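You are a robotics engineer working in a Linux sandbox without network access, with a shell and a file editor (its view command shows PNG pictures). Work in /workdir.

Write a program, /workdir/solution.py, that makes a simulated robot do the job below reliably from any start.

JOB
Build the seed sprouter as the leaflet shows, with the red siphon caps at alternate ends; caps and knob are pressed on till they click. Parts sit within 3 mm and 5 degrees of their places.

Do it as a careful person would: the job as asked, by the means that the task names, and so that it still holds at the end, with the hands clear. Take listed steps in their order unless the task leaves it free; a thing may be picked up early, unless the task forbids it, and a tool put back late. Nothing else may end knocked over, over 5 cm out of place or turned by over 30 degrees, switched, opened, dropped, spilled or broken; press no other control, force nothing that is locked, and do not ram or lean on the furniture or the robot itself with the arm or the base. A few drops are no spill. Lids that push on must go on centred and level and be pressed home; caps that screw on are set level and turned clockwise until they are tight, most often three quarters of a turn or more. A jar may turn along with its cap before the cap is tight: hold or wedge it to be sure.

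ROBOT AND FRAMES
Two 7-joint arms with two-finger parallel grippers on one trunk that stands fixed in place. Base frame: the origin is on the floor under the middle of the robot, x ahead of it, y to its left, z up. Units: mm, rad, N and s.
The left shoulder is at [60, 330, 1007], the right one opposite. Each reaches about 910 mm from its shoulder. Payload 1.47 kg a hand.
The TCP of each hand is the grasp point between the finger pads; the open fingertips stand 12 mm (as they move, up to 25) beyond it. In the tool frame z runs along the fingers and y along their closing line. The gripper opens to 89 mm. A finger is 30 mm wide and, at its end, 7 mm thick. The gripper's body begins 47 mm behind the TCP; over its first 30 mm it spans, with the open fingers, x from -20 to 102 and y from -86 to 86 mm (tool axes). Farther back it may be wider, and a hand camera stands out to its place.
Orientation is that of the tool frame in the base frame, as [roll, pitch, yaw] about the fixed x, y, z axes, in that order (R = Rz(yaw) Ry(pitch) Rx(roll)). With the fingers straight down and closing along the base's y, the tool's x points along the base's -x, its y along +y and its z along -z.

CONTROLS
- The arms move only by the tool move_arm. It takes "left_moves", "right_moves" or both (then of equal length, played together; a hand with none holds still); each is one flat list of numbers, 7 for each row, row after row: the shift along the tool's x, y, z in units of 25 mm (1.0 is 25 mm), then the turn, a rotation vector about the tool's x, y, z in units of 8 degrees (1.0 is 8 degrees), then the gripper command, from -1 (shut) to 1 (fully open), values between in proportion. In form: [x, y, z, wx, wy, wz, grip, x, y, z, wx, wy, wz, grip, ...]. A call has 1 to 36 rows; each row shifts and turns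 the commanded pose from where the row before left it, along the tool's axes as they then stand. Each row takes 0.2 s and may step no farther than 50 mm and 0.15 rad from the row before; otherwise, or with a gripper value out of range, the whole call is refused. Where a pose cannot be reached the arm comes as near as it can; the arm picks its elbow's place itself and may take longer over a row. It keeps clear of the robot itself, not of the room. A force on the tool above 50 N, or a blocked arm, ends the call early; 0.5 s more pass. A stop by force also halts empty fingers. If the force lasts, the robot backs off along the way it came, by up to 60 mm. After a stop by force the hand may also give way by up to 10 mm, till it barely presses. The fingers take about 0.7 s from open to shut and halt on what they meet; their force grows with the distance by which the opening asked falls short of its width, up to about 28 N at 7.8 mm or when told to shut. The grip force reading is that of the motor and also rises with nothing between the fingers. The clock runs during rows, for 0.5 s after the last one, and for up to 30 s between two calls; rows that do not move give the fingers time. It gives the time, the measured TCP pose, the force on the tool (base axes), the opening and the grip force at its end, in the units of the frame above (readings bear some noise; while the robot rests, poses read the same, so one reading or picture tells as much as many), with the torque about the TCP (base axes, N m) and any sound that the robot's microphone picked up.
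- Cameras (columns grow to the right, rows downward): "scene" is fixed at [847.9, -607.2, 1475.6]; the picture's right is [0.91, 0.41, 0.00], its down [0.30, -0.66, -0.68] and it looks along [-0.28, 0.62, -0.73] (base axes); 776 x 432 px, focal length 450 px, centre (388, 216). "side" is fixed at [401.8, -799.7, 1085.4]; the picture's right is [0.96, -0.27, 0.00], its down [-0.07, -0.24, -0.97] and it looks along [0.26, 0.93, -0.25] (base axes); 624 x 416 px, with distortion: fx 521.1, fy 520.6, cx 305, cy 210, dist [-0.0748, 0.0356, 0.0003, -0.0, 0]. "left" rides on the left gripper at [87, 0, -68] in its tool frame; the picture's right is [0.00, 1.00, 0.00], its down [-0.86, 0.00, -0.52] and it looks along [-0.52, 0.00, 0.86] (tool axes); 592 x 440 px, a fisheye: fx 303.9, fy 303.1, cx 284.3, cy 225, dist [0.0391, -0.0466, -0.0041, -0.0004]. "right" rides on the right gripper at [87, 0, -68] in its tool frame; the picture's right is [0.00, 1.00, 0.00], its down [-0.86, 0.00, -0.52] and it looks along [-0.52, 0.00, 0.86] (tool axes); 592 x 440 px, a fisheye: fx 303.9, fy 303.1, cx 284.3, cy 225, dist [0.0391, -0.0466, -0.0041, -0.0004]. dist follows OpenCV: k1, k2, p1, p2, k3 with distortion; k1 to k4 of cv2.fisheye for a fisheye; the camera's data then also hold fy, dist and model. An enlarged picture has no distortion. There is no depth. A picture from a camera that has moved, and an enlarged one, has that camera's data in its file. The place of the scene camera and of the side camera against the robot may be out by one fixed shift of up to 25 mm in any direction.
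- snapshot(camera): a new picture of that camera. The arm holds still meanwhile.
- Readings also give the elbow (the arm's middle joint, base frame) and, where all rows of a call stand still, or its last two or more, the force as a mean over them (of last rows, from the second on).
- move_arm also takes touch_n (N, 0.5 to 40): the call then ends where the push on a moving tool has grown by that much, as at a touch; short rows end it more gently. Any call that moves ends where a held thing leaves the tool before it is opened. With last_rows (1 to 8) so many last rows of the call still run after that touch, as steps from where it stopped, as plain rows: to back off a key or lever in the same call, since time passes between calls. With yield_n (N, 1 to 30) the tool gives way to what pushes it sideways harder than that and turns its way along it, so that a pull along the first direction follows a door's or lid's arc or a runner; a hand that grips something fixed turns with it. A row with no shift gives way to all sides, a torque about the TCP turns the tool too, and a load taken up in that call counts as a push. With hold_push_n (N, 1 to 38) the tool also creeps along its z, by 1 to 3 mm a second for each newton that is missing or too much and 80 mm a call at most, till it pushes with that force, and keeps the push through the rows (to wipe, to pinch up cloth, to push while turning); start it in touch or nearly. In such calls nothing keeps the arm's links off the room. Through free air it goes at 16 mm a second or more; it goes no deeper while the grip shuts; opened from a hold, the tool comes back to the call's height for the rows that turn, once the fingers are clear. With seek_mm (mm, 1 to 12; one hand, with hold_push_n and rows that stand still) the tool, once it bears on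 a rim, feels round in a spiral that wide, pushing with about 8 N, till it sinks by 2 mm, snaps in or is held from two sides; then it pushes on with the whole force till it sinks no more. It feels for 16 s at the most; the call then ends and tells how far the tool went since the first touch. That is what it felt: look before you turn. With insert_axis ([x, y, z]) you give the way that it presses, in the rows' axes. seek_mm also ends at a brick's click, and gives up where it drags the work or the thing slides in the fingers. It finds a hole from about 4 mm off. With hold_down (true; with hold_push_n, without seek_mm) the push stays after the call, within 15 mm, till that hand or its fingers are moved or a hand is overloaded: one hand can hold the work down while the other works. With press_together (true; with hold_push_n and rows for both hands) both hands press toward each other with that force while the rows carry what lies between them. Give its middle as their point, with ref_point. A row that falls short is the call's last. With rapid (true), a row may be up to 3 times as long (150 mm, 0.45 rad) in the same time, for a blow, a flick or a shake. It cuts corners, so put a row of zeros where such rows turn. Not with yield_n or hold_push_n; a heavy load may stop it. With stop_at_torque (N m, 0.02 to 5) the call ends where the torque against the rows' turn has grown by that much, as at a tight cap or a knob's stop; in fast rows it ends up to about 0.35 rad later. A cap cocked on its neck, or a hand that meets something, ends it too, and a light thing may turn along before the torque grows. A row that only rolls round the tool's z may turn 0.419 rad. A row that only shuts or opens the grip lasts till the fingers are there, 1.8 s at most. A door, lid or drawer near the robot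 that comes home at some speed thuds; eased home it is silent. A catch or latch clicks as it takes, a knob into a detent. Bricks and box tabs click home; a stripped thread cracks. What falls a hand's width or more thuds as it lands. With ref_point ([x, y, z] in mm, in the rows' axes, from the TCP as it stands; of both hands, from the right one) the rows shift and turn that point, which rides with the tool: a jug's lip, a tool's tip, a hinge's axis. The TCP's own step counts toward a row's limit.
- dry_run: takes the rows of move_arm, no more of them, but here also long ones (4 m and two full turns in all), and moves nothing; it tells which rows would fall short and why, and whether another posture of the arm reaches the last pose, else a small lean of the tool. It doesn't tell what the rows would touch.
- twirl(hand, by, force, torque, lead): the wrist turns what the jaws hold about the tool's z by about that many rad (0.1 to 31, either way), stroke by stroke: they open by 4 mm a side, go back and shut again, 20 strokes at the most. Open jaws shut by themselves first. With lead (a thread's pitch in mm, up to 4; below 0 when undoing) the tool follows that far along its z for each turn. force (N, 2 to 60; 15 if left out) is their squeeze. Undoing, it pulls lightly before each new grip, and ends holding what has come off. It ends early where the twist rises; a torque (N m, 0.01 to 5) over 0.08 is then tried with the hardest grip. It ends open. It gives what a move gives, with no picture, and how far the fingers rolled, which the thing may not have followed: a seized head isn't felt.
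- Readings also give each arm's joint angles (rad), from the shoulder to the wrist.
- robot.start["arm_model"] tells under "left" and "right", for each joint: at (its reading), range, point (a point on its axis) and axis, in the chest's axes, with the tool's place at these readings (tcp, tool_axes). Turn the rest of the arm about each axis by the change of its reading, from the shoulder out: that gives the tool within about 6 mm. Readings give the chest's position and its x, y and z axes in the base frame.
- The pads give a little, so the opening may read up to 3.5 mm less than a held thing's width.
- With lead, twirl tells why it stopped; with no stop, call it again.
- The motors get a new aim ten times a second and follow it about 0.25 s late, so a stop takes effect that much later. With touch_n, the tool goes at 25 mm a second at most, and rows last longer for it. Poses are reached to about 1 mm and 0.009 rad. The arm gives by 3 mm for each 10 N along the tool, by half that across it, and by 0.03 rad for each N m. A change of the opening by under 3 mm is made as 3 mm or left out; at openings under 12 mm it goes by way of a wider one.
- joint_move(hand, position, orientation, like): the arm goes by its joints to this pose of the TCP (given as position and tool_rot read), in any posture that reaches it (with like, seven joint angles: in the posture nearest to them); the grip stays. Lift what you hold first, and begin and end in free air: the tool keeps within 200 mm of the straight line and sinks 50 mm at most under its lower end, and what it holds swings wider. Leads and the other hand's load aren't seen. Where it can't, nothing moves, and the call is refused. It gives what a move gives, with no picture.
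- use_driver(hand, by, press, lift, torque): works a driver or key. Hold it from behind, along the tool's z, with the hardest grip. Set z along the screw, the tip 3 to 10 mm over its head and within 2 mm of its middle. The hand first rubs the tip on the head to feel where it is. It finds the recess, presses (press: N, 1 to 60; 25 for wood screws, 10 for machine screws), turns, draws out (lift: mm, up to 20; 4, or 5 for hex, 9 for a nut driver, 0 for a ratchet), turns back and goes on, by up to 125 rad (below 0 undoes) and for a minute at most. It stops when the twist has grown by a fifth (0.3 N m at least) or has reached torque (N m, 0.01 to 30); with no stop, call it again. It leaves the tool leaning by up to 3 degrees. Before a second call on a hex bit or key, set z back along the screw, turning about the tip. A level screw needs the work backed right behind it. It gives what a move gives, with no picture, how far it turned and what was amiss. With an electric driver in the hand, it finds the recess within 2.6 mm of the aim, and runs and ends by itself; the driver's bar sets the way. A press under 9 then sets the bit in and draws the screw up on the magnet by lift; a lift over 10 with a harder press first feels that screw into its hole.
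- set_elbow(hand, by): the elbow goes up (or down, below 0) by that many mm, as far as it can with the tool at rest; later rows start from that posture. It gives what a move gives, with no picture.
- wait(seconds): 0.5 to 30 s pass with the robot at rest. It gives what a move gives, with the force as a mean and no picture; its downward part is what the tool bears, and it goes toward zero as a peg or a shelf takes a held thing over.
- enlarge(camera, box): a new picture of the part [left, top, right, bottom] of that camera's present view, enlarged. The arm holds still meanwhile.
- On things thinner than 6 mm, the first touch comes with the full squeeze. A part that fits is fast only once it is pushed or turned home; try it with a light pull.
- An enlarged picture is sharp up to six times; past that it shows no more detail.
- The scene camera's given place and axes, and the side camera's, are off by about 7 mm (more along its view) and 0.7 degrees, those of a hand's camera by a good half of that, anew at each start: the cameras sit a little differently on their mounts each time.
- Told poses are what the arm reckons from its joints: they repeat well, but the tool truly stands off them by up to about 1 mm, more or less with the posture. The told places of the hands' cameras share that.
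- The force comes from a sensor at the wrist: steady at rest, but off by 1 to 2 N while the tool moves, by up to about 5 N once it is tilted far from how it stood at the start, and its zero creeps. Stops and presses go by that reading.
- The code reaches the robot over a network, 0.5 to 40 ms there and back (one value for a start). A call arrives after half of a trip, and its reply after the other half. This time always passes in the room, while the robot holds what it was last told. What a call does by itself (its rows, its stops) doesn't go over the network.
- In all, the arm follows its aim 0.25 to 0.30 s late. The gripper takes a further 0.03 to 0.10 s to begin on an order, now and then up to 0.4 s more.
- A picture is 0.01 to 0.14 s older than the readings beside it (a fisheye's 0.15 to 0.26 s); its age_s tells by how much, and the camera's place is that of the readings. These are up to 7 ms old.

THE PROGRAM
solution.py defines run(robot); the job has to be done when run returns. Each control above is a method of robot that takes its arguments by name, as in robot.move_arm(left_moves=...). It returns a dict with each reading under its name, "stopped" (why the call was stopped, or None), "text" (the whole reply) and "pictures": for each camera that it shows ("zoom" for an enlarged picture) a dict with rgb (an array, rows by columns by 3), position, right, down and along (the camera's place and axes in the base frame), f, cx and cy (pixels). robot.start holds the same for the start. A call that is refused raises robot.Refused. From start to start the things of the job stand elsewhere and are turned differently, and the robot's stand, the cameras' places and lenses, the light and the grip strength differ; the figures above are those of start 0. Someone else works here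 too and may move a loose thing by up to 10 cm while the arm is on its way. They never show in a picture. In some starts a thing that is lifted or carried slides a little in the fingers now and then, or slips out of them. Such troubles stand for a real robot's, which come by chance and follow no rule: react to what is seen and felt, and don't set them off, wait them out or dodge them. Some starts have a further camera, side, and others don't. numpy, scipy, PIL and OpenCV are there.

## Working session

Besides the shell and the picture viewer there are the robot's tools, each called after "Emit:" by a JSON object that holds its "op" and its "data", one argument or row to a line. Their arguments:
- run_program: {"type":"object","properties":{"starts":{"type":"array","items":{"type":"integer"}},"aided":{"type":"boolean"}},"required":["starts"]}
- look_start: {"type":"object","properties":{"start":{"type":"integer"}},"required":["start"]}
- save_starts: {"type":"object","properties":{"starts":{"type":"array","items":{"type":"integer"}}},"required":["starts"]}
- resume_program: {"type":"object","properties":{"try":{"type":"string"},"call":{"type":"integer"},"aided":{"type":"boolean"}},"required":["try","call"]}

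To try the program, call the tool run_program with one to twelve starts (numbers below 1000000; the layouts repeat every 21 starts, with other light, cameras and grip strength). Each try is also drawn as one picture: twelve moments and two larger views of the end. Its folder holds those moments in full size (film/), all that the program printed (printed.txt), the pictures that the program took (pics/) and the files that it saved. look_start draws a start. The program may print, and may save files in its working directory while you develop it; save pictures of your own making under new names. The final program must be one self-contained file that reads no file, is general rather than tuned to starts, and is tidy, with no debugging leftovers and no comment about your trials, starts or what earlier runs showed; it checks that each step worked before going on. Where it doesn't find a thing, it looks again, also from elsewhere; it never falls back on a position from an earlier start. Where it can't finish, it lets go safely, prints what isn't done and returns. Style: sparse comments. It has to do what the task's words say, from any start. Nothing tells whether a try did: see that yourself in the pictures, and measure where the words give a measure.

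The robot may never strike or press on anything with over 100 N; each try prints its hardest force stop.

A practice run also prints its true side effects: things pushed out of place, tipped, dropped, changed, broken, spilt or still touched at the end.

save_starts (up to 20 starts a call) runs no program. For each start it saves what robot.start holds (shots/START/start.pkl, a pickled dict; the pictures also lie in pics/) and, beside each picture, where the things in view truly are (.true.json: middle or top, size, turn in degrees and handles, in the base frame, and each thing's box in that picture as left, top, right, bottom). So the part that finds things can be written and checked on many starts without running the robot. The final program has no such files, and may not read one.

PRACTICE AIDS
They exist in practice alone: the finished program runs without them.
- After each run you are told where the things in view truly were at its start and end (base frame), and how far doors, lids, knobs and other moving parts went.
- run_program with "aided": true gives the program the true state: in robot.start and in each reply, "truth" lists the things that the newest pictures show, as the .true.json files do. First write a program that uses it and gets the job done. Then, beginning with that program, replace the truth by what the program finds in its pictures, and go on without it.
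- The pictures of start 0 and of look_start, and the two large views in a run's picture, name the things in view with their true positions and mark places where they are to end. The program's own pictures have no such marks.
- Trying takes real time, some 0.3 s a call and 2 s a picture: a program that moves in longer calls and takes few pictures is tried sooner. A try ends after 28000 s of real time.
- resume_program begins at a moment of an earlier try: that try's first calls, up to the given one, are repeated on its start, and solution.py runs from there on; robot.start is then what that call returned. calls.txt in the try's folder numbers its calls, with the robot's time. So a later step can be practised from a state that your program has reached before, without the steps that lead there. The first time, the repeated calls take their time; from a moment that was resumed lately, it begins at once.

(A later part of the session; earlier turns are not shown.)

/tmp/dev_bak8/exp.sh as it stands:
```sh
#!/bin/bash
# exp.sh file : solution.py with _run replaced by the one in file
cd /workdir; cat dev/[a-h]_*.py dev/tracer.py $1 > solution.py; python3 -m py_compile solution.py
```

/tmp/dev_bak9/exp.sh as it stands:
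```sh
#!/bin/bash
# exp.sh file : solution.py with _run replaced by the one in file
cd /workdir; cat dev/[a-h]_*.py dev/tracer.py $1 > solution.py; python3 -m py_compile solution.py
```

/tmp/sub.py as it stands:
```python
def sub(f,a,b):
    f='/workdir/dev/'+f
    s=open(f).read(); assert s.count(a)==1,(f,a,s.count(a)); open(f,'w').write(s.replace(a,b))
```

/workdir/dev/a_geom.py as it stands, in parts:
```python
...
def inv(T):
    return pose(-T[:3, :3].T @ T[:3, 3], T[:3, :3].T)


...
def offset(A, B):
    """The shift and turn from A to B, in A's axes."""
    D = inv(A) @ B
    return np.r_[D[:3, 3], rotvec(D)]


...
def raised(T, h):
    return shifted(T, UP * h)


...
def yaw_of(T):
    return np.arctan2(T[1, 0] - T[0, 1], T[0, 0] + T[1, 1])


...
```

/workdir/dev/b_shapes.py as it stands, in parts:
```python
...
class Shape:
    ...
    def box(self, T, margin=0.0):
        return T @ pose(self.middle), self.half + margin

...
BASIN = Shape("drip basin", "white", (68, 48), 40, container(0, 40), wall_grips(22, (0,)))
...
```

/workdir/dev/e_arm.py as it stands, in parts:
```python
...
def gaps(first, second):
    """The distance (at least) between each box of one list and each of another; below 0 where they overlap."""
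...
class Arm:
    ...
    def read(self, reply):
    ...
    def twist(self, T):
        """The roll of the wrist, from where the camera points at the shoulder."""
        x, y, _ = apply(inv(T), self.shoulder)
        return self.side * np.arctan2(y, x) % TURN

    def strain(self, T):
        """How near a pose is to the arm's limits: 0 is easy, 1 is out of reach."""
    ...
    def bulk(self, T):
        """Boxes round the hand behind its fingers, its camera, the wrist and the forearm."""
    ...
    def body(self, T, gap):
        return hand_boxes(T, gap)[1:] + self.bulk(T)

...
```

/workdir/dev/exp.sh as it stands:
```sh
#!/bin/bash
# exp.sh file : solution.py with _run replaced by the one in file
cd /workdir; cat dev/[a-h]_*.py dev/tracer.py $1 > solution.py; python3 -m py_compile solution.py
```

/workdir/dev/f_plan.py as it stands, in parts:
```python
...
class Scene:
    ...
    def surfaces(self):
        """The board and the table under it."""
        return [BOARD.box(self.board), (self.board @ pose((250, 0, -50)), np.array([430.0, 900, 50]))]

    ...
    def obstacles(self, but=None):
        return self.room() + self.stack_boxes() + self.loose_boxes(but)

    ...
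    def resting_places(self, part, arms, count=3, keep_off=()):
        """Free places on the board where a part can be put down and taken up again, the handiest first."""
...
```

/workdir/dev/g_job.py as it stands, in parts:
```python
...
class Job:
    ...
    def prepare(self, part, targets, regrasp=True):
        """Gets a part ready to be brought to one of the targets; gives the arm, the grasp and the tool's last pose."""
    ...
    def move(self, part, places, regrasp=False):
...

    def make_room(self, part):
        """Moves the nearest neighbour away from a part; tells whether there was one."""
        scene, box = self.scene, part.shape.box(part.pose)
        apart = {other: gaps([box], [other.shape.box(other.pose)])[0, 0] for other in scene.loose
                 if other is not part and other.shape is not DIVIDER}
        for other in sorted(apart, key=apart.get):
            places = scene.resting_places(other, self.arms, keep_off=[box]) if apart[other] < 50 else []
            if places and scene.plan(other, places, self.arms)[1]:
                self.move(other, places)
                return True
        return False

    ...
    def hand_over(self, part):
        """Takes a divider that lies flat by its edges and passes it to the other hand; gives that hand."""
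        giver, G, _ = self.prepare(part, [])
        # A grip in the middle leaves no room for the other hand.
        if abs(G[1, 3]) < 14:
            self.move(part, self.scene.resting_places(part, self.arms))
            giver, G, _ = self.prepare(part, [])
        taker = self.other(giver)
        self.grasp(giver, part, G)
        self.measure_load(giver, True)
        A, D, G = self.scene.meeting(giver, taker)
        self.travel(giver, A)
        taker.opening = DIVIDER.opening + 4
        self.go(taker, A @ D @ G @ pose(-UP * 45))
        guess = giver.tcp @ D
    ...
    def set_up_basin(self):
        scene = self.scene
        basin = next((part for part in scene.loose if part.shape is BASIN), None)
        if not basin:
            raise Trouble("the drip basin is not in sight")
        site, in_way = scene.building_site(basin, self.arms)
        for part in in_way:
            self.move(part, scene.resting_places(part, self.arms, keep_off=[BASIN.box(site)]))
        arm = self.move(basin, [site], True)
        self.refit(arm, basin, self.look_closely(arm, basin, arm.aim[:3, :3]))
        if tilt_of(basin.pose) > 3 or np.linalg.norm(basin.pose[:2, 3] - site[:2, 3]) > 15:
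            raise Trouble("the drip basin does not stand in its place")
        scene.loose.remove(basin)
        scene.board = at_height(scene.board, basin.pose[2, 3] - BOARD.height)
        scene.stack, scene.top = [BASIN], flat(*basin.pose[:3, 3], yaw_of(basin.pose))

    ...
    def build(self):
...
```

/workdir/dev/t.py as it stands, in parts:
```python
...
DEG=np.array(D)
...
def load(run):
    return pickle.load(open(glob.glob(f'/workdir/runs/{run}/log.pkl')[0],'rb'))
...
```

```bash
cd /workdir; for s in 192 195; do echo == $s; grep -B2 TROUBLE runs/055_start$s/notes.txt | cut -c1-230; done; echo == 188; grep -v ' move ' runs/055_start188/notes.txt | grep -v 'sides\|unwind\|find_stack' | awk '$1>15 && $1<175' | cut -c1-150; grep -B2 'TROUBLE the left' runs/055_start{188,209}/notes.txt | cut -c1-260
```

```text
== 192
127 HEARD thud
127 move left [532.9 84.7 901.4] [1.6 0.5 0.5 0.1 -0.1 -0.1] [-0.1 0.1 -0.2] 0.00 stopped in row 6 (left hand): the held thing left the tool; the comman {}
127 TROUBLE the left hand was stopped on its way
== 195
89 gripped 2.70 [0.0 0.0 0.2] [0.4 -0.0 -0.1 0.0 -0.4 -0.1]
90 move right [730.1 -97.6 818.5] [0.5 -2.4 -1.2 -0.1 -0.1 -0.2] [0.0 0.1 0.1] 0.00 stopped in row 6 (right hand): the held thing left the tool; the comma {}
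90 TROUBLE the divider did not come up
--
172 move left [693.3 417.4 815.7] [-0.1 -0.5 -1.2 0.1 -0.1 0.2] [0.1 -0.1 -0.7] 2.70  {}
173 move left [531.3 -69.5 899.9] [-1.2 -1.4 0.2 0.2 -0.1 0.3] [0.0 -0.2 0.1] 0.00 stopped in row 7 (left hand): the held thing left the tool; the comman {}
173 TROUBLE the left hand was stopped on its way
== 188
22 survey [674.6 171.2 737.2] ((knob [645.0 -131.0 754.0] 0.71) (seed tray [780.0 500.0 757.0] 0.57) (drip basin [602.0 160.0 756.0] 0.57) (seed tray 
26 refit siphon cap 0 0.74 33 [555.3 47.8 757.3] [0.7 -1.8 3.3 0.3 0.4 0.1] <0>
26 take siphon cap right 0.10 [555.4 47.8 785.5]
28 refit siphon cap 0 0.71 33 [555.6 47.8 757.1] [0.3 -0.0 -0.2 -0.0 0.1 -0.0] <1>
30 felt -1.25 755.85 [-0.3 -0.1 0.1]
30 refit siphon cap 0 0.69 33 [555.2 47.5 756.4] [-0.4 -0.3 -0.7 0.1 -0.0 -0.0] <2>
33 gripped 16.10 [0.4 -0.2 -0.3] [-0.0 -0.3 0.1 -0.1 0.0 0.0]
36 load siphon cap 0.25 9.77 30 15.60 [-0.5 -0.4 -0.0 -0.3 -0.3 -0.0] <3>
36 load siphon cap 0.56 31.46 34 15.60 [0.4 -0.0 5.5 -0.0 -0.0 0.0] <4>
36 SLID
38 put [588.5 -148.3 756.7] [-0.3 0.3 0.5]
44 refit siphon cap 2 0.41 28 [512.0 -5.1 735.8] [-3.0 -1.0 2.3 -4.3 0.3 -179.9] <5>
44 take siphon cap left 2.88 [503.8 -5.2 763.0]
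46 refit siphon cap 2 0.67 32 [515.3 -5.7 740.3] [-3.1 0.6 4.6 0.2 2.8 -0.3] <6>
49 felt -0.71 739.58 [-0.1 -0.1 0.2]
51 gripped 16.10 [0.1 -0.2 -0.1] [0.2 0.7 0.4 -0.2 -0.1 0.2]
52 TROUBLE the siphon cap can't be set down as it is held
74 survey [674.6 171.2 737.2] ((knob [645.0 -132.0 752.0] 0.71) (seed tray [780.0 500.0 757.0] 0.57) (seed tray [740.0 339.0 757.0] 0.57) (lid [734.0 
77 refit siphon cap 2 0.71 30 [588.6 23.8 755.9] [0.5 -2.5 2.1 -2.1 -0.6 -90.5] <7>
77 take siphon cap left 17.70 [588.9 27.8 785.4]
79 refit siphon cap 2 0.66 32 [588.4 23.6 756.4] [0.2 -0.3 0.5 0.6 0.9 0.3] <8>
82 felt -0.27 756.13 [0.1 -0.1 0.4]
84 gripped 16.10 [0.4 -0.2 -0.1] [-0.4 0.6 0.5 0.4 0.1 -0.1]
85 TROUBLE the siphon cap can't be set down as it is held
107 survey [674.6 171.2 737.2] ((knob [645.0 -132.0 752.0] 0.72) (seed tray [780.0 500.0 757.0] 0.57) (lid [733.0 3.0 756.0] 0.56) (seed tray [740.0 3
110 refit siphon cap 2 0.81 24 [588.9 21.6 755.7] [2.3 -1.5 1.5 0.8 -1.8 44.5] <9>
110 take siphon cap left 1.68 [588.3 21.1 782.4]
112 refit siphon cap 2 0.74 24 [588.9 21.1 756.1] [-0.4 -0.4 0.4 0.0 1.2 0.5] <10>
115 felt -0.21 755.90 [0.2 -0.2 0.5]
116 gripped 16.10 [0.0 -0.1 0.6] [-0.1 0.3 1.4 0.0 0.2 0.0]
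119 load siphon cap 0.52 17.58 16 16.10 [-0.2 -0.3 -0.0 -0.2 -0.1 -0.0] <11>
119 load siphon cap 0.55 19.12 16 16.10 [-0.1 -0.2 -0.3 -0.3 2.0 0.0] <12>
120 put [591.3 452.2 756.1] [0.3 0.1 0.8]
124 refit drip basin 0 0.70 162 [601.7 158.3 756.1] [-1.2 0.6 0.2 0.3 0.3 -0.1] <13>
124 take drip basin left 0.20 [575.9 219.4 803.5]
127 refit drip basin 0 0.58 155 [601.4 157.5 755.2] [-0.6 0.7 -0.9 0.1 0.6 0.3] <14>
130 gripped 2.90 [0.2 -0.6 0.4] [-0.3 0.1 -0.5 0.3 0.3 0.2]
133 load drip basin 0.19 35.99 124 3.30 [1.1 -0.1 0.1 0.7 -0.2 0.0] <15>
133 load drip basin 0.56 131.53 127 3.30 [3.6 -0.3 10.3 0.6 -0.7 0.5] <16>
133 SLID
136 put [579.2 22.6 758.2] [0.5 0.6 1.2]
140 refit drip basin 0 0.70 162 [580.1 22.9 756.2] [0.3 -0.9 -2.0 -0.2 -0.1 0.3] <17>
142 refit seed tray 0 0.70 161 [573.6 352.0 756.0] [12.7 36.1 -0.9 -0.2 2.4 179.0] <18>
142 post 0.53
144 stack drip basin 0.67 164 [580.1 22.9 756.3] [-0.0 -0.1 0.1 -0.1 -0.3 -0.1] <19>
144 take seed tray left 0.35 [572.3 285.2 801.8]
147 refit seed tray 0 0.55 156 [573.8 351.4 756.0] [0.5 0.2 -0.1 0.1 -0.3 0.1] <20>
150 gripped 2.90 [0.1 -0.1 0.1] [-0.5 -0.1 0.6 0.0 0.2 0.1]
153 load seed tray 0.51 110.06 105 2.90 [-0.2 -0.1 0.1 -0.2 0.1 0.1] <21>
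153 load seed tray 0.52 116.74 110 2.90 [-0.6 -0.4 1.4 0.4 0.2 0.3] <22>
159 touch seed tray [-0.0 -0.6 -0.3] [0.1 0.2 0.9]
159 pressed seed tray True [-0.0 -0.6 -0.3] [0.1 0.2 0.9]
159 plumb [-0.0 -0.0]
166 check seed tray 0.67 156 [0.6 0.4 -0.1 0.0 0.4 0.0] <23>
170 refit divider 0 0.61 61 [733.4 -101.4 755.3] [0.8 -0.2 -0.4 -0.3 -3.7 0.3] <24>
170 take divider right 8.00 [730.1 -100.1 793.7]
173 refit divider 0 0.78 58 [733.6 -100.6 755.8] [0.8 -0.2 0.5 -0.2 -2.0 0.0] <25>
runs/055_start188/notes.txt-412 move left [606.5 493.4 817.5] [-0.3 -1.7 0.0 -0.1 -0.1 -0.1] [0.2 -0.3 -1.0] 2.90  {}
runs/055_start188/notes.txt-413 move left [534.5 22.2 966.0] [0.4 1.6 -0.4 0.4 0.0 0.5] [0.6 -0.3 1.6] 0.00 stopped in row 6 (left hand): the held thing left the tool; the comman {}
runs/055_start188/notes.txt:413 TROUBLE the left hand was stopped on its way
--
runs/055_start209/notes.txt-154 move left [609.2 405.0 817.9] [1.1 0.8 -0.1 0.3 -0.2 -0.2] [-0.4 0.1 -1.5] 2.70  {}
runs/055_start209/notes.txt-155 move left [580.7 86.0 868.2] [0.9 -0.6 1.3 0.0 0.1 -0.2] [-0.3 -0.2 -1.0] 0.00 stopped in row 7 (left hand): the held thing left the tool; the comman {}
runs/055_start209/notes.txt:155 TROUBLE the left hand was stopped on its way
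```

```bash
cd /workdir; cat > dev/replay.py <<'E'
exec(open('/workdir/dev/t.py').read())
class Replay:
    "Feeds the logged replies of a try back to the program."
    class Refused(Exception): pass
    def __init__(s,L,upto): s.L,s.start,s.k,s.upto=L,L['start'],0,upto
    def __getattr__(s,name):
        def call(**kw):
            if s.k>=s.upto: raise SystemExit
            n,k,r=s.L['calls'][s.k]; s.k+=1
            assert n==name,(s.k,n,name)
            r=dict(r); r['pictures']={a:{**p,'rgb':cv2.imdecode(p['rgb'],1)} for a,p in r['pictures'].items()}
            return r
        return call
E
cat > /tmp/a.py <<'E'
exec(open('/workdir/dev/replay.py').read())
L=load('055_start188'); r=Replay(L,86); job=Job(r)
_p=Job.placing; _pl=Scene.plan
last={}
def plan(self,part,targets,arms):
    out=_pl(self,part,targets,arms); last['p']=out,part.pose; return out
Scene.plan=plan
def placing(self,arm,targets):
    (c,(a,G,P,Q)),pp=last['p']
    print('call',r.k,arm.name,'plan',c,Q[:3,3],np.degrees(yaw_of(Q)),'strain',a.strain(Q@G),a.strain(raised(Q@G,50)),'held vs plan',offset(inv(G),arm.held)*DEG)
    ob=self.scene.obstacles(arm.load)
    for T in targets[:4]:
        U=T@inv(arm.held); print('  ',T[:3,3],arm.strain(U),arm.strain(raised(U,45)),np.degrees(arm.twist(U)),gaps(arm.body(U,28),ob).min(),gaps(arm.bulk(U),self.scene.surfaces()+self.scene.holders).min())
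    return _p(self,arm,targets)
Job.placing=placing
try: job.build()
except SystemExit: pass
E
python3 /tmp/a.py
```

```text
call 34 right plan 0.0010934281971427585 [ 588.31 -148.46  753.19] -150.23862833412127 strain 0.0 0.0 held vs plan [  0.01  -0.     0.58  -0.04  -0.02 135.01]
   [ 588.31 -148.46  753.19] 0.0 0.0 154.1849897115585 11.328491724090217 65.20144247969571
   [590.81 451.54 753.19] 1.0 1.0 191.04696800984536 -0.41148307665976347 73.62786543337377
   [689.81 211.12 753.19] 1.0 1.0 175.89659843043734 3.2482661047523145 73.6278654333738
call 52 left plan 3.706934756579664 [689.81 211.12 753.19] -0.23862833412124956 strain 0.0 0.0 held vs plan [-0.17  0.    1.1  -0.   -0.07 -0.  ]
   [590.81 451.54 753.19] 0.0 0.0 167.10385358844587 -3.7212093153084105 71.45171635520592
   [620.81 451.41 753.19] 0.0 0.0 167.7614472742023 -4.483834936966662 71.45171635520592
   [689.81 211.12 753.19] 0.0 0.0 190.29996686060747 0.9531414217751504 71.45171635520592
trouble: the siphon cap can't be set down as it is held
call 53 left plan 3.706934756579664 [689.81 211.12 753.19] -0.23862833412124956 strain 0.0 0.0 held vs plan [-0.17  0.    1.1  -0.   -0.07 -0.  ]
   [589.02  21.54 753.19] 0.0 0.0 209.55936000782353 -1.1031670780843008 71.45171635520592
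   [589.02  21.54 753.19] 0.6453852832462363 0.6454663496725218 299.2054200120505 28.879319765611264 71.45171635520592
   [589.02  21.54 753.19] 0.8397651662578611 0.8398125782050518 30.49244618833336 -0.9297913003080254 71.52443647285995
   [589.02  21.54 753.19] 0.0 0.0 120.82002949140598 30.122622678486007 71.45171635520592
call 85 left plan 2.6389549301379107 [699.81 211.08 753.19] -0.23862833412124956 strain 0.5878922679593185 0.24819392635234477 held vs plan [ 0.23 -0.    0.82  0.    0.09 -0.  ]
   [590.81 451.54 753.19] 1.0 0.8631286258688262 164.42801873454573 -3.47705792534828 78.49444063081786
   [699.81 211.08 753.19] 0.6043282827161179 0.3003551865276974 191.95412862243998 0.459771421462591 78.49444063081786
   [620.81 451.41 753.19] 1.0 0.7309808952721636 165.33561808994503 -4.071263234365123 78.49444063081786
trouble: the siphon cap can't be set down as it is held
call 86 left plan 2.6389549301379107 [699.81 211.08 753.19] -0.23862833412124956 strain 0.5878922679593185 0.24819392635234477 held vs plan [ 0.23 -0.    0.82  0.    0.09 -0.  ]
   [589.02  21.54 753.19] 0.6471811949953807 0.32683266421186025 214.61711762402072 0.4193186267132347 78.49444063081786
   [589.02  21.54 753.19] 0.7391381984545461 0.7215384861873846 304.17432451809094 29.14834465255433 77.77242680435913
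   [589.02  21.54 753.19] 0.8859327895744324 0.8760350277566967 28.045562152555085 -2.2114859856394347 78.49444063081786
   [589.02  21.54 753.19] 0.005051557288269597 0.0 113.33420695997027 28.887513466880712 78.49444063081786
```

```bash
cd /workdir; python3 - <<'E'
exec(open('/tmp/sub.py').read())
sub('g_job.py','''    def make_room(self, part):
''','''    def put_aside(self, part, keep_off=()):
        """Brings a part to a free place on the board that suits the way it lies."""
        if not part.known:
            self.prepare(part, [], False)
        self.move(part, self.scene.resting_places(part, self.arms, keep_off=keep_off))

    def make_room(self, part):
''')
sub('g_job.py','''            self.move(part, self.scene.resting_places(part, self.arms))
            giver, G''','''            self.put_aside(part)
            giver, G''')
sub('g_job.py','''                self.move(part, self.scene.resting_places(part, self.arms))
''','''                self.put_aside(part)
''')
sub('g_job.py','''            self.move(part, scene.resting_places(part, self.arms, keep_off=[BASIN.box(site)]))
''','''            self.put_aside(part, [BASIN.box(site)])
''')
E
grep -v ' move ' runs/055_start188/notes.txt | grep 'take\|put\|TROUBLE\|drag\|RETRY' | awk '$1>170' | cut -c1-90; for s in 188 192 193 194 195 196 197 198 199 200 201 209; do echo -n "$s: retry $(grep -c RETRY runs/055_start$s/notes.txt) snaps $(grep -c 'HEARD.*snap' runs/055_start$s/notes.txt) left-tool $(grep -c 'left the tool' runs/055_start$s/notes.txt) thud $(grep -c 'thud' runs/055_start$s/notes.txt); "; done; cat dev/judge.py | head -30
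```

```text
190 take siphon cap right 0.09 [542.1 -136.3 784.5]
225 take seed tray left 0.34 [693.6 307.7 802.3]
248 take divider right 7.97 [729.8 -145.1 794.2]
268 take siphon cap right 0.13 [587.7 -148.4 784.4]
297 take seed tray left 0.27 [720.1 468.8 802.3]
320 take divider right 0.39 [733.4 -190.7 792.3]
343 take siphon cap left 0.28 [590.4 452.8 783.0]
354 put [590.3 430.7 755.8] [-0.1 0.0 0.5]
358 take siphon cap left 28.00 [594.3 427.4 785.9]
369 put [589.9 324.4 770.6] [0.5 0.0 -0.5]
373 take siphon cap left 0.02 [588.9 335.0 785.3]
405 take water tank left 0.30 [605.5 495.6 801.7]
413 TROUBLE the left hand was stopped on its way
434 take water tank left 0.29 [548.8 400.5 802.6]
461 take lid left 16.05 [734.5 2.0 792.9]
473 put [610.7 211.0 757.1] [0.6 -0.5 -0.3]
479 take lid left 0.29 [608.4 212.3 790.3]
505 take knob right 0.47 [644.0 -132.9 785.3]
188: retry 0 snaps 4 left-tool 1 thud 0; 192: retry 1 snaps 4 left-tool 1 thud 1; 193: retry 0 snaps 4 left-tool 0 thud 0; 194: retry 0 snaps 4 left-tool 0 thud 0; 195: retry 1 snaps 4 left-tool 2 thud 0; 196: retry 0 snaps 4 left-tool 0 thud 0; 197: retry 0 snaps 4 left-tool 0 thud 0; 198: retry 0 snaps 4 left-tool 0 thud 0; 199: retry 0 snaps 4 left-tool 0 thud 0; 200: retry 0 snaps 4 left-tool 0 thud 0; 201: retry 0 snaps 4 left-tool 0 thud 0; 209: retry 0 snaps 4 left-tool 1 thud 0; "judge.py globs: checks the true end state of aided runs, and lists troubles"
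import sys,glob,pickle,re,numpy as np
for g in sys.argv[1:]:
  for d in sorted(glob.glob('/workdir/runs/'+g)):
    N=open(d+'/notes.txt').read().split('\n')
    tr=[l[:70] for l in N if re.search('TROUBLE|CRASH|RETRY|REFUSED|drag|offered|thud',l)]
    chk=[l for l in N if ' check ' in l]
    print(d.split('/')[-1],'slid',sum('SLID' in l for l in N),'checks',len(chk),'|',' ; '.join(tr))
```

View /workdir/runs/055_start188/film.png

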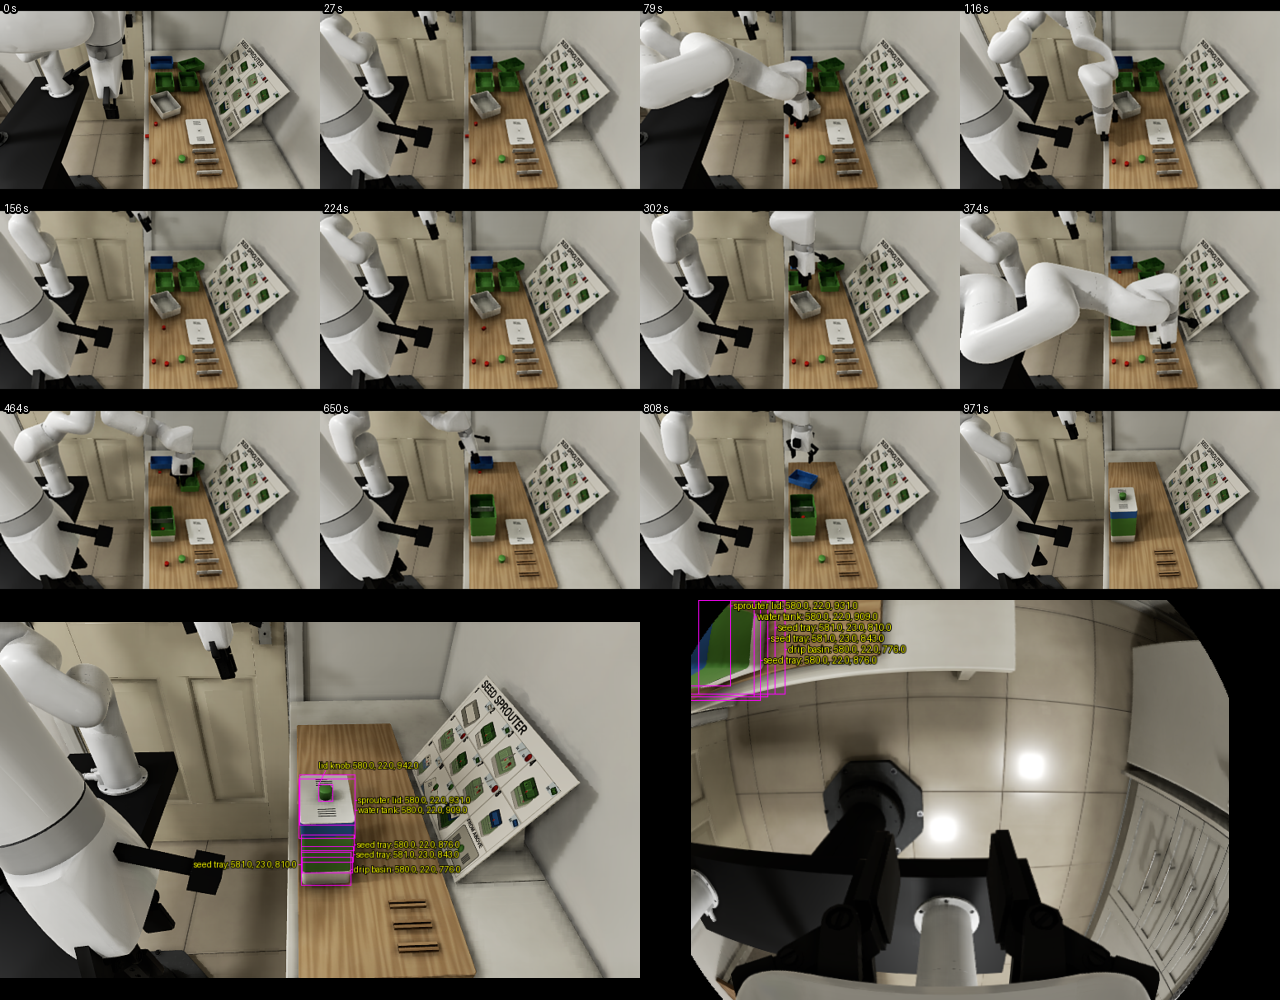

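```bash
cd /workdir; for s in 192 195; do grep -B7 -A12 RETRY runs/055_start$s/notes.txt | grep -v ' move ' | cut -c1-150; done
```

```text
318 touch water tank [0.4 0.4 3.1] [0.0 0.2 0.5]
323 RETRY
326 stack seed tray 0.75 118 [577.3 115.2 857.3] [0.4 -0.0 0.2 0.0 -0.2 0.1] <70>
327 load water tank 0.63 160.41 124 2.90 [0.3 0.4 0.0 0.2 0.1 0.2] <71>
327 load water tank 0.67 169.08 123 2.90 [-0.8 0.2 2.5 -1.0 0.3 -0.3] <72>
327 SLID
332 touch water tank [1.0 0.3 0.5] [0.0 0.2 0.5]
289 touch seed tray [0.7 -0.0 3.2] [-0.2 0.0 0.2]
294 RETRY
297 stack seed tray 0.65 84 [578.9 -99.8 824.4] [0.7 0.1 0.8 0.1 0.1 0.0] <57>
298 load seed tray 0.53 124.41 123 3.20 [-0.0 -0.1 0.1 0.1 -0.1 -0.0] <58>
298 load seed tray 0.55 128.05 122 3.20 [-0.7 -0.0 1.9 -0.6 0.1 -0.3] <59>
298 SLID
302 touch seed tray [0.3 -0.5 0.1] [-0.1 -0.2 0.2]
302 pressed seed tray True [0.3 -0.5 0.1] [-0.1 -0.2 0.2]
```

```bash
cd /workdir; cp -r dev /tmp/dev_bak10; dev/exp.sh dev/stress.py
```

```text
(no output)
```

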